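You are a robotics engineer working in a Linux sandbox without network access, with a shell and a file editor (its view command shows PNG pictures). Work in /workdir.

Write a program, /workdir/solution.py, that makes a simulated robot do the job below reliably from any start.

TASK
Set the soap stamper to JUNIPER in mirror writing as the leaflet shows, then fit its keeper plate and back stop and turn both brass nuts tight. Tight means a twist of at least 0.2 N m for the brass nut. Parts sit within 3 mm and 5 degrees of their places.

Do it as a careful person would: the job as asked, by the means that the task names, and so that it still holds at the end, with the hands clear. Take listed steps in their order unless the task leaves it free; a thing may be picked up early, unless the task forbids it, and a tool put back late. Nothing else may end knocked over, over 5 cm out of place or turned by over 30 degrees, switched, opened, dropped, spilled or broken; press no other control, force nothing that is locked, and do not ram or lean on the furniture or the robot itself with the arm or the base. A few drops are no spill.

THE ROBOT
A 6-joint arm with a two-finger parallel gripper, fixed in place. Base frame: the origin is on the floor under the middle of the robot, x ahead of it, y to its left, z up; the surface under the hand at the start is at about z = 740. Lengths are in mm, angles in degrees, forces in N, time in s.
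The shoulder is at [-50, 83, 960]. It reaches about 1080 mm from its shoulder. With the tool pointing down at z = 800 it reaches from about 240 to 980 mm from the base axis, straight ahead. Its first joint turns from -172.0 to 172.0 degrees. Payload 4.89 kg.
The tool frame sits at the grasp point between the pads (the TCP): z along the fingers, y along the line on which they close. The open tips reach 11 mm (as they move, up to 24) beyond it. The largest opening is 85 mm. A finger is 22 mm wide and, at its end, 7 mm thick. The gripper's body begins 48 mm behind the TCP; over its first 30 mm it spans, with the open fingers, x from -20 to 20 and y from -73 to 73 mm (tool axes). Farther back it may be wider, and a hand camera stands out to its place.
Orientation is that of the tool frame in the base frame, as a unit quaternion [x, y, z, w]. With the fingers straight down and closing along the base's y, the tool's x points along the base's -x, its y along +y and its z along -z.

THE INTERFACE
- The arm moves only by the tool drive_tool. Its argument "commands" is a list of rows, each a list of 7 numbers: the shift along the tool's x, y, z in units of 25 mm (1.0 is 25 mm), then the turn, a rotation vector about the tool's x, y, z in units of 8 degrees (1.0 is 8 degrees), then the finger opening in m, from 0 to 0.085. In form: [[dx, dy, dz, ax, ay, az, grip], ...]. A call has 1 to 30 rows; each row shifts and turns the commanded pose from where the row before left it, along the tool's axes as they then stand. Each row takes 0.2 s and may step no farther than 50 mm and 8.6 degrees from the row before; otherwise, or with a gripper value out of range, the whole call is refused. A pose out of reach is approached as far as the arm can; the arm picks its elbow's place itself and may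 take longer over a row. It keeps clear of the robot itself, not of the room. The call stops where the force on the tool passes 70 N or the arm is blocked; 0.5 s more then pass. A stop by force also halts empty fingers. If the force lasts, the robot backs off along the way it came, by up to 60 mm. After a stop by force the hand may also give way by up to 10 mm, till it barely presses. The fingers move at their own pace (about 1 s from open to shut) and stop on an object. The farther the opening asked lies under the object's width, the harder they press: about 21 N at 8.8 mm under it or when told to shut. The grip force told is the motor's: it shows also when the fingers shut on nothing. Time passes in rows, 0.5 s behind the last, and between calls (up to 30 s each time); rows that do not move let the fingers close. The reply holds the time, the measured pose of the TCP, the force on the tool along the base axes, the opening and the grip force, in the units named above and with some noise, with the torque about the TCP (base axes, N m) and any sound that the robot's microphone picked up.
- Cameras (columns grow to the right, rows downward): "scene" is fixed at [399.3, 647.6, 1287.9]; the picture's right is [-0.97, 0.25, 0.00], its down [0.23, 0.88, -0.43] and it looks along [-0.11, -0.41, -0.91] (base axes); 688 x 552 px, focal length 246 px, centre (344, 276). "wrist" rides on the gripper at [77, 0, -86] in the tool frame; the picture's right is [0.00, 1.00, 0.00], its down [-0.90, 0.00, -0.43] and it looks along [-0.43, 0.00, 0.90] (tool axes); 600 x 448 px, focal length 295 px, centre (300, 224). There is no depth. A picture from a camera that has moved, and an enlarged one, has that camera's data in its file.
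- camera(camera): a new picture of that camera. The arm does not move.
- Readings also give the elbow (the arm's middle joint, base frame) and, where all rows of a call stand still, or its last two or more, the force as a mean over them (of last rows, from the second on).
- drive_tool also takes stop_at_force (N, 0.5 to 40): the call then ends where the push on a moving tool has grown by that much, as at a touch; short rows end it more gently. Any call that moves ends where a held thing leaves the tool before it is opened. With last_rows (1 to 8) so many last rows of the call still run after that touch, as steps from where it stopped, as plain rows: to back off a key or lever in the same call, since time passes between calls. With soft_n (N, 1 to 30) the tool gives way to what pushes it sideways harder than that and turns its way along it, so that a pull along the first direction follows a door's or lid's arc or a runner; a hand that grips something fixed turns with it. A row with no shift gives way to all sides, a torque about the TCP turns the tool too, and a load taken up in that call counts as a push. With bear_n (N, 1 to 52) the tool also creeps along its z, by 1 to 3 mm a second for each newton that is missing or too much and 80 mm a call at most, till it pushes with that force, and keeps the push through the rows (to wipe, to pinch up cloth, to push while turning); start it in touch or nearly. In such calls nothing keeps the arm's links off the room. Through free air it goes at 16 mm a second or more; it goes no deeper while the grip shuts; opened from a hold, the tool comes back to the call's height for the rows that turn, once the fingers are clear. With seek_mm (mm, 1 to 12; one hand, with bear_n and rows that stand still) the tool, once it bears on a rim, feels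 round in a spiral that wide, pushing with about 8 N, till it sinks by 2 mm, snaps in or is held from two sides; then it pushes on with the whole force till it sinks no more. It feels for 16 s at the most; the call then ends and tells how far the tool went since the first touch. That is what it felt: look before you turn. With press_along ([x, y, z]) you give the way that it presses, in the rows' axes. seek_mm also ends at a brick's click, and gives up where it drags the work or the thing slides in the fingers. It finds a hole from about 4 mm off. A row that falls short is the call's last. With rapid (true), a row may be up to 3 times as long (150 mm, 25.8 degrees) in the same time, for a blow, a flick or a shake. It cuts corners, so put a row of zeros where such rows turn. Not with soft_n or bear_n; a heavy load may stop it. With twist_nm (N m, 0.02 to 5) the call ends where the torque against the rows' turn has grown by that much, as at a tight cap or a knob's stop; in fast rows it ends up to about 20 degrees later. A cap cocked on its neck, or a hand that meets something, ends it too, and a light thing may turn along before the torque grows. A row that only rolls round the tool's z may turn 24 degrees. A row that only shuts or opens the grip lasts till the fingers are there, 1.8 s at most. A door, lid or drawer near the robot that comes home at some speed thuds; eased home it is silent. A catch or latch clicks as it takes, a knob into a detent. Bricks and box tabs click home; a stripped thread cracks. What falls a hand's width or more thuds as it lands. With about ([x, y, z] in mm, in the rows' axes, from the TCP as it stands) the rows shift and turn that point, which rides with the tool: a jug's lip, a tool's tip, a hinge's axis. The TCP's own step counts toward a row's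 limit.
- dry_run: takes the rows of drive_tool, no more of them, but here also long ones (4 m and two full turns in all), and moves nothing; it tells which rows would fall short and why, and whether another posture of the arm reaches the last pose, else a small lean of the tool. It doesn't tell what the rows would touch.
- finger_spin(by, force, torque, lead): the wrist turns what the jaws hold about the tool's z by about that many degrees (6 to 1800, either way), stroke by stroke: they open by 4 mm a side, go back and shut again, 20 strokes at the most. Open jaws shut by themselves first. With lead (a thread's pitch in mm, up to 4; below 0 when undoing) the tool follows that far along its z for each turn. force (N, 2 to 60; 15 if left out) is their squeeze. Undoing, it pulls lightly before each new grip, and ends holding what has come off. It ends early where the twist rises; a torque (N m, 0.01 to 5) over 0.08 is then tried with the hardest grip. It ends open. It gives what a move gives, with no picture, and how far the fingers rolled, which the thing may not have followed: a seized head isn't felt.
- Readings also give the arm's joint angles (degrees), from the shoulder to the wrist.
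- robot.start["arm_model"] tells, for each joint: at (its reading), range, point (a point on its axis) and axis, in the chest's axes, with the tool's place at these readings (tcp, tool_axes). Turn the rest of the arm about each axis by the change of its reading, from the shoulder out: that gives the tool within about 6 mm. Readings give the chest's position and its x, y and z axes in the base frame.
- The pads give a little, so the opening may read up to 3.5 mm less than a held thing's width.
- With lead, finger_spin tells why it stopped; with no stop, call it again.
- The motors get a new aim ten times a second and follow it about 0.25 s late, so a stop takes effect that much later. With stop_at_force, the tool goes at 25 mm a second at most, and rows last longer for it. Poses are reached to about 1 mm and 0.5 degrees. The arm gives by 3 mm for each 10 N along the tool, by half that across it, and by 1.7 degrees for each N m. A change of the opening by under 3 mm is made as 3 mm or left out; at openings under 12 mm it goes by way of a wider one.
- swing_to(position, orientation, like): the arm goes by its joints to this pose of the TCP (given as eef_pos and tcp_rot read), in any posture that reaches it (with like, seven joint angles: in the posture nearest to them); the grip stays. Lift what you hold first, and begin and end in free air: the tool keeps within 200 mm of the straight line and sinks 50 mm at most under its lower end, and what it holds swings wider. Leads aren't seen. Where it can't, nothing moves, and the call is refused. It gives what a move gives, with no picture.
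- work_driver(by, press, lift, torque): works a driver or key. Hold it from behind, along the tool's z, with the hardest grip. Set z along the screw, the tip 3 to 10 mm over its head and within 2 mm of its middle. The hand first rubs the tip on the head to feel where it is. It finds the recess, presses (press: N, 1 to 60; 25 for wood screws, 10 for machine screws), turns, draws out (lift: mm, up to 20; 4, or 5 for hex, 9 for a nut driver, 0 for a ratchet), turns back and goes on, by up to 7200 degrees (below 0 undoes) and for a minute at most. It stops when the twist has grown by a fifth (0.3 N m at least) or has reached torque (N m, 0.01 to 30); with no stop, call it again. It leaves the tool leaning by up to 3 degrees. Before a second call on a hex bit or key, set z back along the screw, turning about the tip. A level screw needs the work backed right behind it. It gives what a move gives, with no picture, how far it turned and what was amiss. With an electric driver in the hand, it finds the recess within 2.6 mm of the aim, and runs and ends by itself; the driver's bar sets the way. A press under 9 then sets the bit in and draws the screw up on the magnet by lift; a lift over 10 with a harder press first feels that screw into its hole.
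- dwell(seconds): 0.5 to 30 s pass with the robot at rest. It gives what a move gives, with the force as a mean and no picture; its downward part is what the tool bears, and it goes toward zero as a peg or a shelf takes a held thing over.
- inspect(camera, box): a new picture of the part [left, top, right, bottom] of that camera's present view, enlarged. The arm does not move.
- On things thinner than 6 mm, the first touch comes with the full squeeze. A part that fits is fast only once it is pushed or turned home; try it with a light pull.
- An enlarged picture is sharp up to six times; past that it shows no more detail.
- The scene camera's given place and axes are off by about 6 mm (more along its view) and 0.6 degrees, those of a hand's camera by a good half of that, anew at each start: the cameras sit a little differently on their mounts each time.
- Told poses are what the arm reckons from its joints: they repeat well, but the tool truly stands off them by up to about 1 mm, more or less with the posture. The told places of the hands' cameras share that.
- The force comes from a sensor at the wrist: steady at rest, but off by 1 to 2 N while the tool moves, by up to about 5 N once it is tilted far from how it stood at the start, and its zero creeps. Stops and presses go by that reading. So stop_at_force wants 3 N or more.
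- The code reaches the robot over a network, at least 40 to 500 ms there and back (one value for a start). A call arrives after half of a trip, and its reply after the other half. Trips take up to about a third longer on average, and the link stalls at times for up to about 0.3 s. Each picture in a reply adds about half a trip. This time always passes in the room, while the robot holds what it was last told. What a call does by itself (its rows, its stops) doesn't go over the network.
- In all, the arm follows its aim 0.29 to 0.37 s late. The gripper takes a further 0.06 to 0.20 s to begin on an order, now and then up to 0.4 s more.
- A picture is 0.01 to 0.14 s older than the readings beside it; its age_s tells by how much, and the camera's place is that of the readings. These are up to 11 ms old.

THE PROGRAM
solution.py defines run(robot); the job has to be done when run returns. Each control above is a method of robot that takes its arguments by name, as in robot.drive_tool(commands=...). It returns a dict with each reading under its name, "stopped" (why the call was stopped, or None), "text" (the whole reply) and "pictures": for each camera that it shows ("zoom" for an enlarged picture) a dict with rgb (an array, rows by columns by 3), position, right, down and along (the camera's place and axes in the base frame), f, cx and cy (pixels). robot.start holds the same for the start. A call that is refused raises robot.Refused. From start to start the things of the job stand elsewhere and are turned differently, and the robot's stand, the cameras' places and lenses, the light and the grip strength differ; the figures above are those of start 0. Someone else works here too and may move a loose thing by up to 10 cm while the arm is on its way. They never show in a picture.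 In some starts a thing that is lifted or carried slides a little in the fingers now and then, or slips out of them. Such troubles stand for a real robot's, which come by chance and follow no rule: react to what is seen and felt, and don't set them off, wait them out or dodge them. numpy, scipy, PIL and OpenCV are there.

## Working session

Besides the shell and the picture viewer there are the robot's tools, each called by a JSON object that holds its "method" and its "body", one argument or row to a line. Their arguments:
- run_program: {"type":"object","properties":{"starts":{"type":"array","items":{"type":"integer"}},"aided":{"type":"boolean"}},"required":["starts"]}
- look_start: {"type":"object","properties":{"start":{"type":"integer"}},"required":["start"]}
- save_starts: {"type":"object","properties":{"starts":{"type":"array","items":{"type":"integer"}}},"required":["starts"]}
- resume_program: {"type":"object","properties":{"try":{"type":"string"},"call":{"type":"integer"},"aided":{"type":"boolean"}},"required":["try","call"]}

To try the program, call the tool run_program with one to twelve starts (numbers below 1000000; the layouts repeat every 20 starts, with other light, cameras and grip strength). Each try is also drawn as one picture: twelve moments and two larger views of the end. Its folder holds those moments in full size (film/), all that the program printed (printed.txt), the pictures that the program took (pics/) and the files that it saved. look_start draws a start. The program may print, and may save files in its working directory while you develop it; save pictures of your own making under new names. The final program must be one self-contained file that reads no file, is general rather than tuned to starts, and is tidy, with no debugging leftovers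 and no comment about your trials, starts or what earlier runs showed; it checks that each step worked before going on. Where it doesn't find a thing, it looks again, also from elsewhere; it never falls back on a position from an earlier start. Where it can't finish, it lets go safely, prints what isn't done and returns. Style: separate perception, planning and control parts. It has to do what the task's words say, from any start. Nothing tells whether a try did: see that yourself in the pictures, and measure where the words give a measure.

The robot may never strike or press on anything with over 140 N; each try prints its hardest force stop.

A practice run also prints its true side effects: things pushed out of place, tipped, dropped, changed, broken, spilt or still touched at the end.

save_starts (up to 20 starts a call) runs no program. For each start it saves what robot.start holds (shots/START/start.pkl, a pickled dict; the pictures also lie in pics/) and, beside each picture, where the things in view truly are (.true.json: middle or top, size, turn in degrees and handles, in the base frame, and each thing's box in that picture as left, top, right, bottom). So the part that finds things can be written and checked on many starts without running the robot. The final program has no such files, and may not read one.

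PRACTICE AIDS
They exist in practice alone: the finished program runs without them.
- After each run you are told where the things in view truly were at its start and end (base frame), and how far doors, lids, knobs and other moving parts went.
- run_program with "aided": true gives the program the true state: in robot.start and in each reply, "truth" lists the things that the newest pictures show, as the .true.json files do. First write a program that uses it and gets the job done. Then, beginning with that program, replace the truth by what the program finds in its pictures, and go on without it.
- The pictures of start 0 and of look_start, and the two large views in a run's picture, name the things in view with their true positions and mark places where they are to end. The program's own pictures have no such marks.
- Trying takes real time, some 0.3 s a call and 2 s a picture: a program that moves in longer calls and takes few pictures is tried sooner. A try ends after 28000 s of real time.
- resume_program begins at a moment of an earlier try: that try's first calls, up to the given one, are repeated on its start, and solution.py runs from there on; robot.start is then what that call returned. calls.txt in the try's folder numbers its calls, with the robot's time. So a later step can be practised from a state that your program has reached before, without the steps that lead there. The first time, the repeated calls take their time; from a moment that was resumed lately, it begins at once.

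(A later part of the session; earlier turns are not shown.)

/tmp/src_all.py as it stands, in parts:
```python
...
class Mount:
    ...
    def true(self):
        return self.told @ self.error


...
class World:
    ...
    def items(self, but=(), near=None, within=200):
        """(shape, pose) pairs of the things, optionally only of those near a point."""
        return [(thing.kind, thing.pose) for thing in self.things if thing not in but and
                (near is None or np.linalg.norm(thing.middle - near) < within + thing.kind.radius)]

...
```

```bash
cd /workdir && cat src/30_scene.py
```

```text
# =============================================================================
# Perception: finding and recognising things
# =============================================================================

def spun(bases, step, span=360):
    """Each base orientation at every heading."""
    return np.array([(turn(Z, a) @ base)[:3, :3] for base in bases for a in np.arange(0, span, step)])


def all_turns(count, spins):
    """Orientations whose z axes cover the sphere evenly, each with several spins about that axis."""
    k = np.arange(count) + 0.5
    height, around = 1 - 2 * k / count, k * math.pi * (3 - math.sqrt(5))
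    axes = np.c_[np.sqrt(1 - height ** 2)[:, None] * np.c_[np.cos(around), np.sin(around)], height]
    return np.array([(swing(Z, axis) @ turn(Z, a))[:3, :3] for axis in axes for a in np.arange(spins) * 180 / spins])


# The ways in which each kind of thing rests on a level surface.
RESTS = {
    BLOCK: [np.eye(4), turn(Y, 90), turn(X, 90), turn(X, 106)],
    NUT: [np.eye(4), turn(X, 90), turn(X, 180)],
    STOP: [np.eye(4), turn(X, 90), turn(Y, 90), turn(X, 180)],
    PLATE: [np.eye(4)],
}
RESTING_TURNS = {
    BLOCK: np.vstack([spun(RESTS[BLOCK][:1], 9, 180), spun(RESTS[BLOCK][1:], 9)]),
    NUT: np.vstack([spun(RESTS[NUT][::2], 360), spun(RESTS[NUT][1:2], 10)]),
    STOP: np.vstack([spun(RESTS[STOP][::3], 6, 180), spun(RESTS[STOP][1:3], 6)]),
    PLATE: spun(RESTS[PLATE], 4, 180),
}
ANY_TURNS = {BLOCK: all_turns(150, 12), NUT: all_turns(250, 1), STOP: all_turns(220, 15), PLATE: all_turns(220, 18)}
CONFIRMED = 0.6         # the least score of a fit that is believed


def chroma(image):
    """Redness and blueness of each pixel, which shade changes little."""
    logs = np.log(np.asarray(image, np.float32) + 8)
    return logs[..., 0] - logs[..., 1], logs[..., 2] - logs[..., 1]


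class TableMap:
    """The table from above, pieced together from overview pictures, with colours relative to the mat's."""

    CELL = 4.0
    ORIGIN = np.array([150.0, -600.0])
    SIZE = (240, 400)

    def __init__(self, views, height):
        self.points = self.ORIGIN + self.CELL * np.stack(np.indices(self.SIZE), -1)
        self.red, self.blue, self.light, nearness = np.zeros((4, *self.SIZE), np.float32)
        places = np.dstack([self.points, np.full(self.SIZE, height)])
        for view in views:
            pixels = view.project(places)
            column, row = np.clip(np.round(pixels), 0, np.array(view.size) - 1).astype(int).transpose(2, 0, 1)
            seen = view.inside(pixels, 2) & ~view.silhouette(view.screens, 18)[row, column]
            colours = view.sample(pixels)
            red, blue = chroma(colours)
            mat = seen & (blue - red > np.percentile((blue - red)[seen], 70))
            near = seen / np.linalg.norm(places - view.eye, axis=-1)
            better = near > nearness
            nearness[better] = near[better]
            self.red[better] = (red - np.median(red[mat]))[better]
            self.blue[better] = (blue - np.median(blue[mat]))[better]
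            self.light[better] = (colours.mean(-1) / np.median(colours[mat]))[better]
        self.seen = nearness > 0
        self.green = self.seen & (self.red + self.blue < -0.13) & (self.red < 0.16)
        self.wood = self.seen & (self.red > 0.23) & (self.blue < -0.2)
        self.mat = self.seen & (self.blue - self.red > -0.2) & ~self.green
        labels, _ = ndimage.label(ndimage.binary_opening(self.mat, iterations=2))
        largest = np.argwhere(labels == 1 + np.bincount(labels.ravel(), minlength=2)[1:].argmax())
        self.outline = cv2.convexHull((self.ORIGIN + self.CELL * largest).astype(np.float32))
        hull = np.zeros(self.SIZE, np.uint8)
        cv2.fillConvexPoly(hull, cv2.convexHull(largest[:, ::-1].astype(np.int32)), 1)
        self.inland = ndimage.distance_transform_edt(hull) * self.CELL      # distance from the mat's border

    def at(self, field, places):
        cells = np.round((np.asarray(places)[..., :2] - self.ORIGIN) / self.CELL).astype(int)
        return field[np.clip(cells[..., 0], 0, self.SIZE[0] - 1), np.clip(cells[..., 1], 0, self.SIZE[1] - 1)]

    def peaks(self, mask, size, count):
        """The places on the mat round which a mask is densest."""
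        density = ndimage.gaussian_filter((mask & (self.inland > 10)).astype(float), size / self.CELL)
        for _ in range(count):
            cell = np.unravel_index(density.argmax(), self.SIZE)
            if density[cell] < 0.02:
                return
            density[np.linalg.norm(self.points - self.points[cell], axis=-1) < 2.2 * size] = 0
            yield self.points[cell]

    def leaflet_feet(self):
        """Likely middles and headings of the leaflet's lower edge: paper behind a line, mat before it."""
        paper = self.seen & ~self.mat & ~self.wood & (self.light > 0.6)
        offsets = self.CELL * (np.stack(np.indices((115, 115)), -1) - 57)
        found = []
        for angle in range(-45, 46, 3):
            behind, along = np.moveaxis(offsets @ turn(Z, angle)[:2, :2], -1, 0)
            band = (np.abs(along) < LEAFLET_WIDTH / 2) & (np.abs(behind) < 20)
            merit = np.minimum(*(cv2.filter2D(mask.astype(np.float32), -1, (band & side).astype(np.float32))
                                 for mask, side in ((paper, behind > 0), (self.mat, behind < 0))))
            cell = np.unravel_index(merit.argmax(), self.SIZE)
            found.append((merit[cell], self.points[cell], angle))
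        return [(place, angle) for _, place, angle in sorted(found, key=lambda item: -item[0])[:4]]


class World:
    """What is known to stand on the table."""

    def __init__(self, table):
        self.table = table
        self.things = []
        self.map = None

    def all(self, kind):
        return [thing for thing in self.things if thing.kind is kind]

    def one(self, kind):
        return next(iter(self.all(kind)), None)

    def add(self, thing):
        self.things.append(thing)
        return thing

    def forget(self, thing):
        if thing in self.things:
            self.things.remove(thing)

    def items(self, but=(), near=None, within=200):
        """(shape, pose) pairs of the things, optionally only of those near a point."""
        return [(thing.kind, thing.pose) for thing in self.things if thing not in but and
                (near is None or np.linalg.norm(thing.middle - near) < within + thing.kind.radius)]

    def floor(self, place, but=()):
        """The height of the surface on which a small thing would rest at a place."""
        heights = self.table + np.arange(0, 34, 0.5)
        column = np.c_[np.tile(place[:2], (len(heights), 1)), heights]
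        filled = np.zeros(len(heights), bool)
        for thing in self.things:
            if thing.kind in (BED, TYPE_BOARD, FITTINGS_BOARD, PLATE) and thing not in but:
                filled |= thing.kind.distance(apply(inverse(thing.pose), column)) < 0.3
        return heights[filled].max() if filled.any() else self.table


def best_views(views, point, radius, count):
    """The views that show most of a point's surroundings, clear of the hand; of those the nearest."""
    ring = np.c_[circle(point[0], point[1], radius, 12), np.full(12, point[2])]

    def merit(view):
        shown = view.inside(view.project(ring), 4)
        for shape, T in view.screens:
            shown &= ~shape.hides(apply(inverse(T), view.eye), apply(inverse(T), ring))
        return shown.mean() - np.linalg.norm(view.eye - point) / 500
    return sorted(views, key=merit, reverse=True)[:count]


def find_level(shape, places, floor, views):
    """The best fit of a large, level thing near any of some places."""
    fits = []
    for place in places:
        near = np.r_[place[:2], floor + shape.middle[2]]
        shown = best_views(views, near, shape.radius, 2)
        for view in shown:
            starts = search(shape, spun([np.eye(4)], 4), near, floor, [view], 60, keep=3)
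            fits += [fit(shape, T, shown, (7, 4, 2, 1), RESTING, slide=2.5) for T in starts]
    return max(fits, key=lambda found: found.evidence, default=None)


def find_leaflet(table_map, height, views):
    fits = []
    for place, angle in table_map.leaflet_feet():
        T = shift(*place, height + 1) @ turn(Z, angle - 90) @ turn(X, LEAFLET_SLOPE)
        shown = sorted(views, key=lambda view: abs(view.eye[1] - place[1]))[:2]
        fits += [fit(LEAFLET, T @ shift(x=slip), shown, (14, 8, 4), (30, 30, 1, 1, 1, 10), slide=3) for slip in (-20, 0, 20)]
    return max(fits, key=lambda found: found.evidence)


def find_fixtures(world, views):
    """Enter the leaflet, the bed, the keeper plate and the two boards in the world, as far as they show."""
    table_map = world.map = TableMap(views, world.table + 5)
    leaflet = find_leaflet(table_map, world.table, views)
    beyond = np.zeros(table_map.SIZE, bool)
    if leaflet.score > 0.25:
        world.add(Thing(LEAFLET, leaflet.pose))
        local = (table_map.points - leaflet.pose[:2, 3]) @ unit(leaflet.pose[:2, :2].T).T
        beyond = (local[..., 1] > 0) & (np.abs(local[..., 0]) < LEAFLET_WIDTH / 2 + local[..., 1])
    other = table_map.seen & ~table_map.mat & ~table_map.wood
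    places = [*table_map.peaks(table_map.green & ~beyond, 45, 2), *table_map.peaks(other & ~beyond, 45, 2)]
    bed = find_level(BED, places, world.table, views)
    if bed and bed.score > 0.5:
        world.add(Thing(BED, bed.pose))
    reds = list(table_map.peaks((table_map.red > 0.45) & (table_map.blue > -0.7) & ~beyond, 30, 2))
    plates = [find_level(PLATE, reds, world.table + height, views) for height in (RACK_TOP, 0)]
    plate = max(filter(None, plates), key=lambda found: found.evidence, default=None)
    if plate and plate.score > 0.4:
        world.add(Thing(PLATE, plate.pose))
    boards = []
    grid = np.array(list(itertools.product(range(-110, 111, 10), range(-60, 61, 10), [0])))
    for place in table_map.peaks(table_map.wood & ~beyond, 60, 4):
        board = find_level(TYPE_BOARD, [place], world.table, views)
        if (board.score > 0.4 and table_map.at(table_map.mat, apply(board.pose, grid)).mean() < 0.3 and
                all(np.linalg.norm(board.middle - known.middle) > 130 for known in boards + world.all(BED))):
            boards.append(board)

    def rack_merit(T):
        """How likely a board is to be the one with the racks, lying this way round."""
        shown, rails = best_views(views, T[:3, 3], 120, 1), apply(T, (0, -40, RACK_TOP))
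        plain, racked = (Fit(shape, T, shown, world.items()).evidence for shape in (TYPE_BOARD, FITTINGS_BOARD))
        return racked - plain + sum(100 for thing in world.all(PLATE) if np.linalg.norm(thing.middle - rails) < 30)
    ways = [(board, board.pose @ turn(Z, a)) for board in boards for a in (0, 180)]
    chosen, T = max(ways, key=lambda way: rack_merit(way[1]), default=(None, None))
    for board in boards:
        world.add(Thing(FITTINGS_BOARD, T) if board is chosen else Thing(TYPE_BOARD, board.pose))


def unexplained_spots(world, view):
    """Pixels of a view round which there are edges that no known thing accounts for, the clearest first."""
    rows, columns = np.indices(view.rgb.shape[:2])
    ground = view.on_plane(np.dstack([columns, rows]), world.table + 10)
    scale = view.scale_at(ground[len(ground) // 3, ground.shape[1] // 2])
    known = np.zeros(rows.shape, np.uint8)
    small = []
    for thing in world.things:
        if thing.kind in (BLOCK, NUT, STOP, LEAFLET):
            small.append((thing.kind, thing.pose))
        else:
            for pixel in visible_edges(thing.kind, thing.pose, view)[2]:
                cv2.circle(known, tuple(np.round(pixel).astype(int).tolist()), int(2.5 + 2.5 * scale), 1, -1)
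    known = (known > 0) | view.silhouette(small, 2 + 4 * scale) | view.silhouette(view.screens, 8)
    edges = (gradients(view.smooth)[0] > 0.06) & ~known & (world.map.at(world.map.inland, ground) > 8)
    density = cv2.GaussianBlur(edges.astype(np.float32), (0, 0), 8 * scale) * scale
    summits = (density == cv2.dilate(density, np.ones((int(12 * scale) | 1,) * 2, np.uint8))) & (density > 0.07)
    spots = np.argwhere(summits)
    return [spot[::-1].astype(float) for spot in spots[np.argsort(-density[summits])]]


def colour_suits(shape, T, view):
    """Whether the colours inside a shape's outline could be those of such a thing."""
    inside = view.silhouette([(shape, T)], -1) & ~view.silhouette(view.screens, 2)
    around = view.silhouette([(shape, T)], 8 * view.scale_at(T[:3, 3])) & ~inside
    if inside.sum() < 20:
        return True
    red, blue = chroma(view.smooth[inside])
    light = view.smooth[inside].mean(1)
    background = np.median(view.smooth[around].mean(1))
    tinted = np.median(red - blue)
    if shape is BLOCK:
        return abs(tinted) < 0.42 and np.percentile(light, 30) < 1.15 * background
    if shape is NUT:
        return np.percentile(-blue, 85) > 0.6 or np.median(light) > 225
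    if shape is STOP:
        return abs(tinted) < 0.45 and np.percentile(light, 70) > 0.85 * background
    return np.median(red) > 0.25


def rested(world, found, views, screens=(), but=()):
    """The fit made exact on the assumption that the thing rests level, if it is near that and fits as well."""
    kind, T = (BLOCK if found.shape in LETTERED.values() else found.shape), found.pose
    up = T[2, :3]
    ups = [(rest @ turn(Z, a))[2, :3] for rest in RESTS[kind] for a in (0, 180)]
    if kind is NUT:
        ups = [Z, -Z, unit(up * (1, 1, 0))]
    nearest = max(ups, key=lambda other: other @ up)
    level = swing(T[:3, :3] @ nearest, Z, found.middle) @ T
    floor = world.floor(found.middle, but)
    if kind is STOP and nearest[2] > 0.9 and abs(kind.lowest(level) + PEG_LENGTH - world.table - RACK_TOP) < 1.2:
        floor = world.table + RACK_TOP - PEG_LENGTH
    if angle_between(nearest, up) > 7 or abs(floor - kind.lowest(level)) > 3:
        return found
    exact = fit(found.shape, lifted(level, floor - kind.lowest(level)), views, (1.5, 0.7), RESTING, screens=screens)
    return exact if exact.score > found.score - 0.04 else found


def locate(world, kind, near, views, radius=14, but=(), anyhow=False):
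    """The best fit of a small thing near a point. With `anyhow` it need not rest level; that takes two views."""
    screens = [item for item in world.items(but, near, 60) if item[0] is not LEAFLET]
    standing = [(shape, T) for shape, T in screens if shape in (BLOCK, NUT, STOP)]
    turns = np.vstack([RESTING_TURNS[kind], ANY_TURNS[kind]]) if anyhow else RESTING_TURNS[kind]
    size = kind.radius / 20
    fits = []
    for T in search(kind, turns, near, world.floor(near, but), views, radius, standing, keep=8 if anyhow else 5):
        middle = apply(T, kind.middle)
        if len(views) > 1:
            found = fit(kind, T, views, (2.5 * size, 1.5 * size, 0.7), screens=screens)
            fits.append(rested(world, found, views, screens, but))
            continue
        for floor in {world.floor(middle + 5 * way, but) for way in (X, -X, Y, -Y)}:
            moved = views[0].on_plane(views[0].project(middle), middle[2] + floor - kind.lowest(T))
            fits.append(fit(kind, pose(moved - middle) @ T, views, (2.5 * size, 1.5 * size, 0.7), RESTING, screens=screens))
    fits.sort(key=lambda found: -found.evidence)
    return next((found for found in fits if colour_suits(kind, found.pose, views[0])), None)


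GLYPHS = {letter: glyph(letter, 4)[2:-2, 2:-2].astype(np.float32) for letter in STROKES}


def read_letter(T, view):
    """The letter on a block's face and the block's pose with that letter upright; None where it isn't clear."""
    if angle_between(T[:3, 2], view.eye - T[:3, 3]) > 65:
        return None
    y, x = (np.indices((84, 68)) + 0.5) / 4
    face = view.sample(view.project(apply(T, np.dstack([x - 8.5, y - 10.5, np.full(x.shape, BLOCK_TOP)]))))
    face = np.ascontiguousarray(face.min(2))
    core = face[12:-12, 12:-12]
    face = np.clip(face, np.percentile(core, 35), np.percentile(core, 90))
    matches = [(cv2.matchTemplate(face[::way, ::way].copy(), shape, cv2.TM_CCOEFF_NORMED).max(), letter, way)
               for letter, shape in GLYPHS.items() for way in ((1,) if letter in SAME_UPSIDE_DOWN else (1, -1))]
    (best, letter, way), (second, _, _) = sorted(matches, reverse=True)[:2]
    if best < 0.6 or best - second < 0.04:
        return None
    return letter, T @ turn(Z, 0 if way > 0 else 180)
```

```bash
cd /workdir && cat dev/base.py dev/common.py dev/util.py dev/c3.py dev/c2.py dev/e6.py; ls runs runs/006_start20 | head -60
```

```text
import numpy as np, pickle, math
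from scipy.spatial.transform import Rotation as Rot
from PIL import Image

CAM_POS=np.array([77.,0,-86]); CAM_TILT=math.radians(25.54)
def unit(v):
    v=np.asarray(v,float); return v/np.linalg.norm(v)
def Rz(a): return Rot.from_euler('z',a,degrees=True).as_matrix()
def Ry(a): return Rot.from_euler('y',a,degrees=True).as_matrix()
def Rx(a): return Rot.from_euler('x',a,degrees=True).as_matrix()
DOWN=np.array([[-1.,0,0],[0,1,0],[0,0,-1]])
class Arm:
    def __init__(s,robot):
        s.r=robot; s.grip=0.085; s.take(robot.start)
    def take(s,rep):
        s.rep=rep; s.p=np.array(rep['eef_pos'],float); s.R=Rot.from_quat(rep['tcp_rot']).as_matrix(); return rep
    def rows(s,p0,R0,p1,R1,grip,step=40,astep=8):
        rv=Rot.from_matrix(R0.T@R1).as_rotvec(degrees=True)
        n=max(1,int(math.ceil(max(np.linalg.norm(p1-p0)/step,np.linalg.norm(rv)/astep))))
        out=[];R=R0
        for i in range(n):
            out.append(list(R.T@(p1-p0)/n/25)+list(rv/n/8)+[grip])
            R=R@Rot.from_rotvec(rv/n,degrees=True).as_matrix()
        return out
    def move(s,p,R=None,grip=None,step=40,astep=8,**kw):
        if grip is not None: s.grip=grip/1000
        R=s.R if R is None else R
        rows=s.rows(s.p,s.R,np.array(p,float),R,s.grip,step,astep)
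        rows=[[float(v) for v in r] for r in rows]
        for i in range(0,len(rows),30):
            rep=s.take(s.r.drive_tool(commands=rows[i:i+30],**kw))
            if rep['stopped']: print('STOP',rep['stopped']); break
        return rep
    def look(s,target,dist,R):
        along=R@np.array([-math.sin(CAM_TILT),0,math.cos(CAM_TILT)])
        c=np.array(target,float)-dist*along
        return s.move(c-R@CAM_POS,R)
    def zoom(s,box,name=None):
        rep=s.r.inspect(camera='wrist',box=[int(v) for v in box]); pic=rep['pictures']['zoom']
        if name: Image.fromarray(pic['rgb']).save(name+'.png')
        return pic
def truth(rep,name):
    return [t for t in rep['truth'] if t['name']==name]
def project(pic,P):
    d=np.asarray(P,float)-pic['position']
    z=d@pic['along']
    return np.stack([pic['cx']+pic['f']*(d@pic['right'])/z, pic['cy']+pic['f']*(d@pic['down'])/z],-1)
def wristcam(a):
    R=a.R
    return dict(position=a.p+R@CAM_POS,right=R[:,1],down=R@np.array([-math.cos(CAM_TILT),0,-math.sin(CAM_TILT)]),along=R@np.array([-math.sin(CAM_TILT),0,math.cos(CAM_TILT)]),f=295.,cx=300.,cy=224.)
def zoomat(a,P,z,name):
    u,v=project(wristcam(a),P); w=300/z; h=224/z
    u=min(max(u,w),600-w); v=min(max(v,h),448-h)
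    pic=a.zoom([round(u-w),round(v-h),round(u+w),round(v+h)],name)
    pickle.dump(dict(pic=pic,p=a.p,R=a.R),open(name+'.pkl','wb'))
    return pic
import sys,time; sys.path.insert(0,'/workdir/dev')
from util import *
g=load_src(globals().get('UPTO','99')); globals().update({k:v for k,v in g.items() if not k.startswith("__")})
np.set_printoptions(precision=2,suppress=True,linewidth=160)
d=pickle.load(open('/workdir/shots/1/start.pkl','rb'))
TOLD=inverse(pose(d['eef_pos'],Rotation.from_quat(d['tcp_rot']).as_matrix()))@camera_pose(d['pictures']['wrist'])
HAND=[(hand_shape(85),np.eye(4))]
import glob,pickle,sys
from PIL import Image
def load_src(upto='99'):
    g={}
    src=''.join(open(f).read() for f in sorted(glob.glob('/workdir/src/*.py')) if f.split('/')[-1][:2]<=upto)
    open('/tmp/src_all.py','w').write(src)
    exec(compile(src,'/tmp/src_all.py','exec'),g); return g
def overlay(g,view,items,up=1):
    import cv2,numpy as np
    im=cv2.resize(view.rgb,None,fx=up,fy=up,interpolation=cv2.INTER_CUBIC)
    for it in items:
        shape,T=it[:2]; sl=it[2] if len(it)>2 else 0
        _,_,px,_=g['visible_edges'](shape,T,view)
        for p in (px+sl+0.5)*up-0.5: cv2.circle(im,(int(round(p[0]*16)),int(round(p[1]*16))),14,(255,0,255),-1,cv2.LINE_AA,4)
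    return im
def sheet(ims,n,out,w=None):
    w=w or ims[0].shape[1]; h=int(w*ims[0].shape[0]/ims[0].shape[1])
    W=Image.new('RGB',(w*n,h*((len(ims)+n-1)//n)))
    for i,im in enumerate(ims): W.paste(Image.fromarray(im).resize((w,h),Image.LANCZOS),(i%n*w,i//n*h))
    W.save(out)
exec(open('dev/common.py').read())
ims=[]; KIND=lambda n:BLOCK if 'block' in n else NUT if 'nut' in n else STOP
mode=sys.argv[1]
for r in sorted(glob.glob('runs/00[56]_*')):
    D=pickle.load(open(r+'/data.pkl','rb')); tr={t['name']:t for t in D['truth']}; tc={(t['name'],tuple(t['centre'])):t for t in D['truth']}
    mount=Mount(TOLD); t0=time.time(); w=World(740.)
    views=[View(e['pic'],mount,HAND) for e in D['log'] if str(e['tag']).startswith('full') or e['tag']=='bed']
    for n,k,z in(('stamp bed',BED,740),('type board',TYPE_BOARD,740),('fittings board',FITTINGS_BOARD,740),('keeper plate',PLATE,761)):
        w.add(Thing(k,shift(*tr[n]['centre'][:2],z)@turn(Z,tr[n]['yaw'])))
    fit(BED,w.things[0].pose,views,(12,8,5,3,1.5,1),(.3,.3,.1,.1,.1,.3),mount=mount,slide=0.5)
    for t in w.things: t.pose=fit(t.kind,t.pose,views,(3,1.5,1),RESTING).pose
    out=[];sc=[]
    for e in D['log']:
        if e['tag'][0]!='A': continue
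        t=tc[e['tag'][1:]]; k=KIND(t['name']); vs=[View(e['pic'],mount,HAND)]
        if mode=='2': vs+=[View(x['pic'],mount,HAND) for x in D['log'] if x['tag'][0]=='B' and x['tag'][1:]==e['tag'][1:]]
        near=np.array(t['centre'])+np.r_[np.random.uniform(-7,7,2),0]
        f=locate(w,k,near,vs,anyhow=mode=='2')
        if f is None: out.append(f"{t['name']} NONE"); ims.append(vs[0].rgb); continue
        err=f.middle-t['centre']; tilt=angle_between(f.pose[:3,2],Z); bad=np.abs(err).max()>2.5 or abs(tilt-t['tilt'])>4 or f.score<.6
        L=None
        if k is BLOCK:
            L=read_letter(f.pose,vs[0])
            if t['tilt']<30: bad|=L is None or L[0]!=t['name'][7].upper() or (t['tilt']==0 and abs((heading(L[1][:3,0])-t['yaw']+90)%(180 if L[0] in 'NI' else 360)-90)>3)
            elif L: bad|=L[0]!=t['name'][7].upper()
        sc.append(f.score)
        if bad: out.append(f"{t['name'][:9]} {err.round(1)} tilt {tilt:.0f}/{t['tilt']} s{f.score:.2f} {L and L[0]}"); ims.append(overlay(g,vs[0],[(k,f.pose,f.slides[0])]))
        if mode=='1':
            for k2 in (BLOCK,NUT,STOP):
                if k2 is not k:
                    f2=locate(w,k2,near,vs)
                    if f2 and f2.score>.5: out.append(f"[{t['name'][:9]} as {k2.name} {f2.score:.2f}]")
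    print(r[-2:],f'{time.time()-t0:.1f}s',np.round(np.percentile(sc,[0,20,50]),2),' | '.join(out))
if ims: sheet(ims[:15],5,'pics/s1.png',360)
exec(open('dev/common.py').read())
ims=[]
for r in sorted(glob.glob('runs/00[56]_*')):
    D=pickle.load(open(r+'/data.pkl','rb')); tr={t['name']:t for t in D['truth']}
    mount=Mount(TOLD); t0=time.time()
    views=[View(e['pic'],mount,HAND) for e in D['log'] if str(e['tag']).startswith('full')]
    w=World(740.); find_fixtures(w,views)
    out=[]
    for t in w.things:
        name={'bed':'stamp bed','leaflet':'soap stamper leaflet'}.get(t.name,t.name); T=tr[name]
        c=t.middle if t.kind is not LEAFLET else t.pose[:3,3]+96.5*unit(t.pose[:3,1]*(1,1,0))
        sc=Fit(t.kind,t.pose,best_views(views,t.middle,100,1)).score
        out.append(f"{t.name[:4]} {np.round(c[:2]-T['centre'][:2]).astype(int)} {(heading(t.pose[:3,0])-T['yaw']+180)%360-180:.0f} s{sc:.2f}")
    print(r[-2:],f'{time.time()-t0:.1f}s',' | '.join(out))
    v=views[0]; im=overlay(g,v,w.items())
    for p in unexplained_spots(w,v): cv2.circle(im,tuple(p.astype(int).tolist()),8,(255,255,0),1)
    ims.append(im[:300])
sheet(ims[:9],3,'pics/s1.png')
def run(robot):
    a=Arm(robot); log=[]
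    a.move([500,250,1000],DOWN); a.move([600,200,860],DOWN); p0=a.p.copy()
    def go(rows,**kw):
        a.take(robot.drive_tool(commands=[[float(v) for v in r]+[0.085] for r in rows],**kw)); return a.R.T@(a.p-p0)
    f=lambda v:' '.join(f'{x:.1f}' for x in v)
    print('settle',[f(go([[0]*6])) for i in range(3)])
    for ax in range(3):
        p0=a.p.copy(); out=[]
        for k in range(24):
            r=np.zeros(6); r[ax]=(0.25 if k<12 else -0.25)/25
            out.append(go([r]))
        out=np.array(out); print('axis',ax); [print('  ',f(out[:,j])) for j in range(3)]
    rng=np.random.default_rng(0)
    for n,z in((1,0),(5,0),(5,2),(15,0)):
        p0=a.p.copy(); c=np.zeros(3); err=[]
        for k in range(8):
            t=rng.uniform(-6,6,3); d=t-c; c=t
            err.append(go([np.r_[d/n/25,0,0,0]]*n+[[0]*6]*z)-c)
        err=np.array(err); print(n,z,'mean',f(err.mean(0)),'sd',np.round(err.std(0),2))
        go([np.r_[-c/25,0,0,0]])
    for k in range(2):
        p0=a.p.copy(); print('down',[f(go([[0,0,1/25,0,0,0]]*4,stop_at_force=5)) for i in range(6)]); go([[0,0,-24/25,0,0,0]]); go([[0.1,0.1,0,0,0,0]])
runs:
002_start1
003_start1
004_start1
005_start10
005_start12
006_start20
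006_start22
006_start24
006_start26
006_start28
006_start29
006_start34
006_start36
007_start4
008_start8

runs/006_start20:
calls.txt
data.pkl
film
film.png
pics
printed.txt
solution.py
```

View /workdir/start0/pics/000_scene.png

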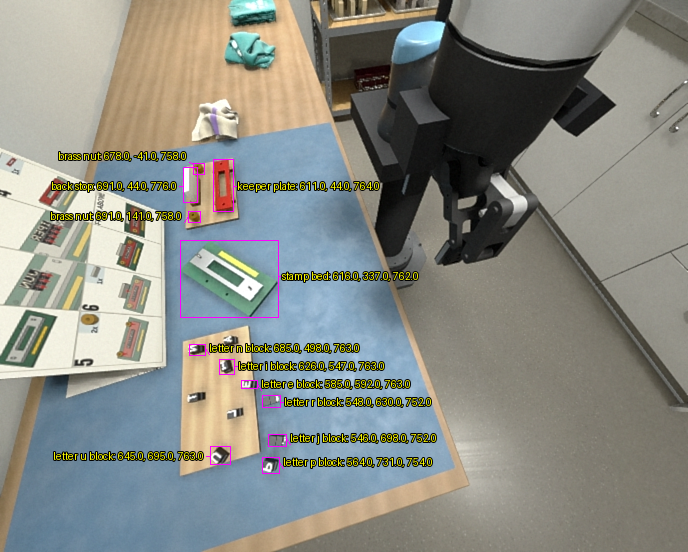

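```bash
cd /workdir && python3 - <<'E'
import pickle,json,glob,numpy as np
d=pickle.load(open('shots/0/start.pkl','rb'))
print(d['arm_model']); print({k:v for k,v in d.items() if k not in('pictures','arm_model','text')})
for s in range(20):
    f=sorted(glob.glob(f'shots/{s}/pics/*scene*.true.json'))[0]
    T=json.load(open(f)); T=T if isinstance(T,list) else T.get('things',T)
    if s==0: print(T[0])
    o=[]
    for t in T:
        n=t['name']; c=t.get('centre',t.get('middle'))
        if 'block' in n: n=n[7].upper()
        elif n=='stamp bed': n='BED'
        elif 'nut' in n: n='nut'
        elif n=='back stop': n='stop'
        elif n=='keeper plate': n='plate'
        elif 'leaflet' in n: n='LF'
        else: continue
        tl=t.get('tilt',0)
        if n in('BED','LF') or tl>1 or n in ('stop',): o.append(f"{n}({c[0]:.0f},{c[1]:.0f},{c[2]:.0f}) y{t['yaw']:.0f}"+(f" t{tl:.0f}" if tl>1 else ''))
    print(s,' '.join(o))
E
```

```text
{'at': [53.17, 7.34, 0.0, 91.76, 99.13, 90.0, 53.16], 'range': [[-170.0, 170.0], [-95.0, 112.0], [0.0, 0.0], [2.0, 164.0], [-66.0, 273.0], [-170.0, 170.0], [-175.0, 175.0]], 'point': [[60.0, 0.0, 0.0], [-50.5, 82.7, 0.0], [-50.5, 82.7, 0.0], [87.0, 47.7, 421.5], [319.0, 357.5, 359.5], [217.4, 433.6, 359.5], [277.3, 513.7, 259.5]], 'axis': [[0.0, 0.0, 1.0], [-0.8004, 0.5995, 0.0], [0.0, 0.0, 0.0], [-0.8004, 0.5995, 0.0], [0.8004, -0.5995, 0.0], [-0.5995, -0.8004, -0.0004], [0.0002, 0.0004, -1.0]], 'slides': [False, False, False, False, False, False, False], 'tcp': [277.4, 513.7, 117.5], 'tool_axes': [[-1.0, 0.0, -0.0002], [0.0, 1.0, 0.0004], [0.0002, 0.0004, -1.0]]}
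{'stopped': None, 't': 0.0, 'eef_pos': [277.7, 513.8, 1077.6], 'tcp_rot': [0.0, 1.0, 0.0, 0.0], 'force': [0.0, 0.0, 0.0], 'wrist_torque': [0.0, 0.0, 0.0], 'finger_gap': 85.2, 'gripper_force': 0.1, 'joint angles': [53.2, 7.3, 0.0, 91.8, 99.1, 90.0, 53.2], 'elbow': [86.8, 48.1, 1382.0], 'chest position': [-0.1, -0.1, 960.2], 'chest axes': [[1.0, 0.0, 0.0], [0.0, 1.0, 0.0], [0.0, 0.0, 1.0]]}
{'name': 'stamp bed', 'centre': [616.0, 337.0, 762.0], 'size': [220.0, 100.0, 45.0], 'yaw': -46.0, 'tilt': 0, 'foot_top_z': [740.0, 785.0], 'box': [180, 240, 278, 317]}
0 BED(616,337,762) y-46 J(546,698,752) y-108 t90 R(548,630,752) y-88 t90 stop(691,44,776) y-90
1 BED(554,161,762) y-122 R(508,326,747) y-70 t90 stop(640,-100,776) y-90 LF(828,172,873) y-96
2 BED(766,172,762) y-78 U(778,584,747) y-60 t90 N(654,422,747) y43 t90 E(652,517,747) y-102 t90 stop(787,-93,776) y-95
3 BED(614,139,762) y18 stop(670,-138,776) y-95
4 BED(649,209,762) y180 J(560,477,747) y21 t90 P(682,683,747) y170 t90 stop(695,12,776) y-93 nut(694,-125,753) y-180 t90 LF(900,336,873) y-92
5 BED(573,153,762) y-143 P(564,491,747) y172 t90 R(560,366,747) y153 t90 stop(679,-121,776) y-101
6 BED(562,152,762) y163 N(564,464,747) y0 t90 stop(562,-193,765) y-90
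7 BED(703,213,762) y108 stop(709,-42,774) y-90
8 BED(685,311,762) y-169 P(598,614,747) y18 t90 R(596,441,747) y-123 t90 stop(695,-13,774) y-89 nut(697,-140,753) y173 t90
9 BED(542,258,762) y21 U(587,648,752) y-166 t106 N(512,456,747) y-176 t90 R(503,490,752) y-95 t90 stop(604,-3,774) y-93 nut(603,-180,750) y55 t3 LF(819,272,873) y-89
10 BED(603,227,762) y-82 J(650,632,747) y-116 t90 U(766,634,747) y147 t90 I(602,397,752) y106 t90 stop(705,-32,763) y90 t62 LF(925,125,873) y-80
11 BED(624,164,762) y-40 E(599,469,752) y69 t90 stop(740,-100,776) y-90
12 BED(603,279,762) y-14 J(607,554,747) y-123 t90 U(716,736,747) y-132 t90 stop(751,-25,756) y-178 t90 nut(750,-97,753) y7 t90
13 BED(539,354,762) y-28 U(574,732,747) y2 t90 P(537,737,747) y-156 t90 stop(635,40,776) y-94
14 BED(545,232,762) y158 J(500,562,747) y-65 t90 E(510,477,757) y101 t22 stop(641,-24,776) y151
15 BED(566,132,762) y161 N(494,414,752) y102 t90 R(511,481,747) y55 t90 stop(640,-108,776) y-91
16 BED(567,168,762) y-111 P(627,630,752) y18 t106 R(530,420,752) y-87 t90 stop(636,-233,765) y2
17 BED(671,177,762) y71 I(737,586,747) y15 t90 R(684,586,747) y92 t90 stop(739,-88,776) y-87
18 BED(621,224,762) y121 stop(690,-50,776) y-90
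19 BED(646,256,762) y177 stop(738,-74,776) y-90
```

```bash
cd /workdir && time python3 dev/c3.py 2
```

```text
10 19.5s [0.83 0.85 0.87] 
12 19.2s [0.   0.85 0.86] letter j  [ 1.8  1.4 -4.8] tilt 106/90 s0.86 None | back stop [-0.2  0.4 -2.8] tilt 90/90 s0.86 None | brass nut [ 11.6   1.6 -25.1] tilt 71/0 s0.00 None
20 18.8s [0.66 0.85 0.86] back stop [-0.7 -0.9  9.3] tilt 180/0 s0.66 None
22 18.6s [0.77 0.83 0.85] 
24 18.6s [0.78 0.85 0.87] letter i  [-1.7  0.4  4.5] tilt 12/0 s0.78 I | back stop [ 0.9  0.1 -2.6] tilt 2/0 s0.87 None
26 19.2s [0.83 0.85 0.88] 
28 20.4s [0.83 0.84 0.85] back stop [ 0.5  0.2 -2.5] tilt 1/0 s0.83 None
29 19.5s [0.73 0.83 0.86] back stop [ 1.5  0.5 -2.4] tilt 4/0 s0.80 None
34 19.7s [0.82 0.86 0.87] letter e  [ 0.1  0.1 -0.8] tilt 26/22 s0.82 E
36 19.9s [0.83 0.86 0.87] back stop [ 0.3  0.4 -2.6] tilt 0/0 s0.88 None
real	3m15.057s
user	3m20.820s
sys	0m0.623s
```

```bash
cd /workdir && cat dev/e5.py; python3 - <<'E'
import pickle,numpy as np
for s in range(20):
    d=pickle.load(open(f'shots/{s}/start.pkl','rb'))
    print(s,d['eef_pos'],d['tcp_rot'],d['joint angles'],d['chest position'],np.round(d['pictures']['scene']['position']).tolist())
E
```

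```text
def run(robot):
    a=Arm(robot); out=[]
    sc=robot.start['pictures']['scene']
    a.move([430,250,1000],DOWN)
    def shot(tag,scene=True):
        if scene:
            u,v=project(sc,a.p-80*a.R[:,2])
            out.append(dict(tag=tag,pic=robot.inspect(camera='scene',box=[int(u-110),int(v-88),int(u+110),int(v+88)])['pictures']['zoom'],rep={k:v for k,v in a.rep.items() if k!='pictures'}))
        else:
            out.append(dict(tag=tag,pic=robot.inspect(camera='wrist',box=[130,194,470,448])['pictures']['zoom'],rep={k:v for k,v in a.rep.items() if k!='pictures'}))
    d=unit(a.p+[0,0,80]-sc['position'])
    # tool axis square to the line of sight
    zt=unit(np.array([0,0,-1.])-d*(-d[2])); R1=np.column_stack([np.cross(d,zt),d,zt])
    if R1[0,0]>0: R1=R1@Rz(180)
    a.move(a.p,R1); a.move(a.p); shot('side'); shot('w85',False)
    a.move(a.p,R1@Rz(90)); a.move(a.p); shot('front85')
    for g in (32,):
        a.move(a.p,grip=g); a.move(a.p); shot(f'front{g}')
    a.move([420,250,900],DOWN)
    for g in (85,50,32,18):
        a.move(a.p,grip=g); a.move(a.p); shot(f'w{g}',False); print(a.rep['finger_gap'])
    pickle.dump(out,open('data.pkl','wb'))
    a.move(a.p,grip=0); a.move(a.p+[0,0,-120]); a.move(a.p)
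    rep=a.move(a.p+[0,0,-30],step=1,stop_at_force=3); print(rep['text'])
    print(a.take(robot.dwell(seconds=0.5))['text'].split('finger_gap')[0])
    a.move(a.p+[0,0,50])
0 [277.7, 513.8, 1077.6] [0.0, 1.0, 0.0, 0.0] [53.2, 7.3, 0.0, 91.8, 99.1, 90.0, 53.2] [-0.1, -0.1, 960.2] [399.0, 648.0, 1288.0]
1 [591.1, 59.2, 1014.6] [-0.002, 1.0, 0.0, 0.0] [-8.2, 6.2, 0.0, 102.5, 108.7, 90.0, -8.3] [-0.0, 0.1, 960.1] [401.0, 497.0, 1288.0]
2 [241.0, 448.4, 1041.1] [0.0, 1.0, 0.0, 0.0] [52.0, -1.9, 0.0, 106.9, 105.0, 90.0, 51.9] [-0.1, 0.0, 959.9] [54.0, -496.0, 1452.0]
3 [478.0, -176.9, 1046.4] [0.0, 1.0, -0.001, 0.0] [-40.1, -6.4, 0.0, 110.3, 104.0, 90.1, -40.1] [0.1, 0.1, 960.1] [54.0, 497.0, 1290.0]
4 [549.8, 127.9, 997.3] [0.0, 1.0, -0.001, 0.001] [-0.7, 3.2, 0.0, 108.6, 111.8, 90.1, -0.7] [0.1, -0.1, 960.1] [225.0, 498.0, 1290.0]
5 [457.5, 292.0, 1029.3] [0.0, 1.0, 0.0, 0.0] [20.5, -0.1, 0.0, 106.9, 106.8, 90.0, 20.5] [0.1, -0.1, 960.2] [53.0, -646.0, 1449.0]
6 [534.0, 169.6, 1028.6] [0.001, 1.0, -0.001, 0.0] [4.3, 1.4, 0.0, 105.5, 106.9, 90.1, 4.4] [-0.0, -0.1, 960.0] [55.0, 498.0, 1291.0]
7 [470.4, 337.6, 1012.0] [-0.002, 1.0, 0.0, -0.001] [24.8, 6.0, 0.0, 103.2, 109.1, 90.0, 24.7] [0.1, 0.0, 960.0] [51.0, -496.0, 1449.0]
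8 [181.5, 393.0, 1052.0] [0.0, 1.0, -0.001, 0.0] [53.8, -12.9, 0.0, 114.7, 101.8, 90.0, 53.8] [-0.1, -0.1, 960.0] [399.0, 647.0, 1288.0]
9 [490.3, 246.3, 1055.8] [0.0, 1.0, 0.0, 0.0] [14.1, -0.6, 0.0, 103.5, 102.8, 90.0, 14.1] [0.0, 0.0, 959.9] [52.0, 647.0, 1449.0]
10 [601.1, 49.2, 1074.7] [0.0, 1.0, 0.0, 0.001] [-9.1, 5.4, 0.0, 94.4, 99.8, 90.0, -9.1] [0.1, 0.0, 960.1] [224.0, 648.0, 1450.0]
11 [529.9, -129.6, 1038.7] [-0.001, 1.0, 0.0, 0.0] [-31.4, -1.2, 0.0, 106.6, 105.4, 90.0, -31.4] [0.1, 0.0, 959.8] [222.0, 647.0, 1449.0]
12 [558.9, 39.3, 1019.5] [0.0, 1.0, 0.0, 0.0] [-11.0, 1.4, 0.0, 107.0, 108.3, 90.0, -11.0] [-0.1, 0.1, 960.0] [403.0, 498.0, 1288.0]
13 [375.4, 304.4, 984.2] [0.0, 1.0, 0.0, 0.0] [26.2, -5.7, 0.0, 119.2, 113.5, 90.0, 26.2] [0.0, 0.0, 959.9] [222.0, -496.0, 1289.0]
14 [459.7, 311.1, 1086.7] [0.0, 1.0, 0.0, 0.0] [22.6, 0.1, 0.0, 98.2, 98.2, 90.0, 22.5] [0.2, 0.0, 960.2] [54.0, 498.0, 1290.0]
15 [554.3, -85.4, 1070.6] [0.001, 1.0, 0.001, 0.001] [-25.4, -0.3, 0.0, 101.0, 100.8, 89.9, -25.3] [0.1, 0.2, 960.0] [224.0, 648.0, 1450.0]
16 [235.0, 438.4, 1048.7] [0.0, 1.0, 0.0, 0.0] [51.8, -3.8, 0.0, 107.5, 103.7, 90.0, 51.8] [-0.1, 0.1, 960.0] [53.0, -497.0, 1449.0]
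17 [504.7, 393.3, 1070.1] [0.0, 1.0, 0.0, 0.0] [28.4, 12.5, 0.0, 86.8, 99.2, 90.0, 28.4] [0.0, -0.0, 959.8] [223.0, 648.0, 1289.0]
18 [266.7, 360.3, 1035.5] [-0.001, 1.0, 0.0, -0.001] [41.3, -11.7, 0.0, 116.3, 104.5, 90.0, 41.2] [-0.0, -0.1, 959.9] [400.0, 647.0, 1288.0]
19 [578.5, -78.5, 1062.2] [-0.001, 1.0, 0.0, 0.0] [-23.4, 3.1, 0.0, 98.7, 101.8, 90.0, -23.5] [0.1, 0.0, 959.9] [224.0, -497.0, 1451.0]
```

```bash
cd /workdir && sed -n 57,200p runs/006_start20/solution.py; cat runs/006_start20/printed.txt | tail -20; head -12 runs/006_start20/calls.txt | cut -c1-200
```

```text
def run(robot):
    a=Arm(robot); log=[]; seen={}
    def keep(rep,key,tag):
        for t in rep['truth']:
            if 'yaw' in t: seen[(t['name'],tuple(t['centre']))]=t
        log.append(dict(tag=tag,pic=rep['pictures'][key],p=a.p,R=a.R,q=a.rep['joint angles']))
    def zat(P,z,tag):
        u,v=project(wristcam(a),P); w=300/z; h=224/z
        u=min(max(u,w),600-w); v=min(max(v,h),448-h)
        keep(robot.inspect(camera='wrist',box=[round(u-w),round(v-h),round(u+w),round(v+h)]),'zoom',tag)
    a.move([a.p[0],a.p[1],1070],DOWN)
    for y in (550,230,-100):
        a.move([640,y,1070],DOWN)
        keep(robot.camera(camera='wrist'),'wrist',f'full{y}')
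        if y==230: zat([t for t in seen.values() if t['name']=='stamp bed'][0]['centre'],2.5,'bed'); continue
        for t in list(seen.values()):
            if abs(t['centre'][1]-y)<300 and (('block' in t['name'] and y>0) or (y<0 and t['name'] in('brass nut','back stop'))):
                zat(t['centre'],6 if t['name']!='back stop' else 4.5,('A',t['name'],tuple(t['centre'])))
        if y<0: zat([t for t in seen.values() if t['name']=='keeper plate'][0]['centre'],2.5,'plate')
    for y,yy in ((-100,-250),(550,400)):
        a.move([500,yy+150,1030],Ry(-16)@DOWN)
        keep(robot.camera(camera='wrist'),'wrist',f'fullB{y}')
        for t in list(seen.values()):
            if abs(t['centre'][1]-y)<300 and (('block' in t['name'] and y>0) or (y<0 and t['name'] in('brass nut','back stop'))):
                zat(t['centre'],6 if t['name']!='back stop' else 4.5,('B',t['name'],tuple(t['centre'])))
    pickle.dump(dict(log=log,truth=list(seen.values())),open('data.pkl','wb'))
1 0.9 s drive_tool
2 4.2 s drive_tool
3 4.5 s camera
4 4.8 s inspect
5 5.2 s inspect
6 5.7 s inspect
7 6.0 s inspect
8 6.4 s inspect
9 6.8 s inspect
10 7.2 s inspect
11 7.6 s inspect
12 8.0 s inspect
```

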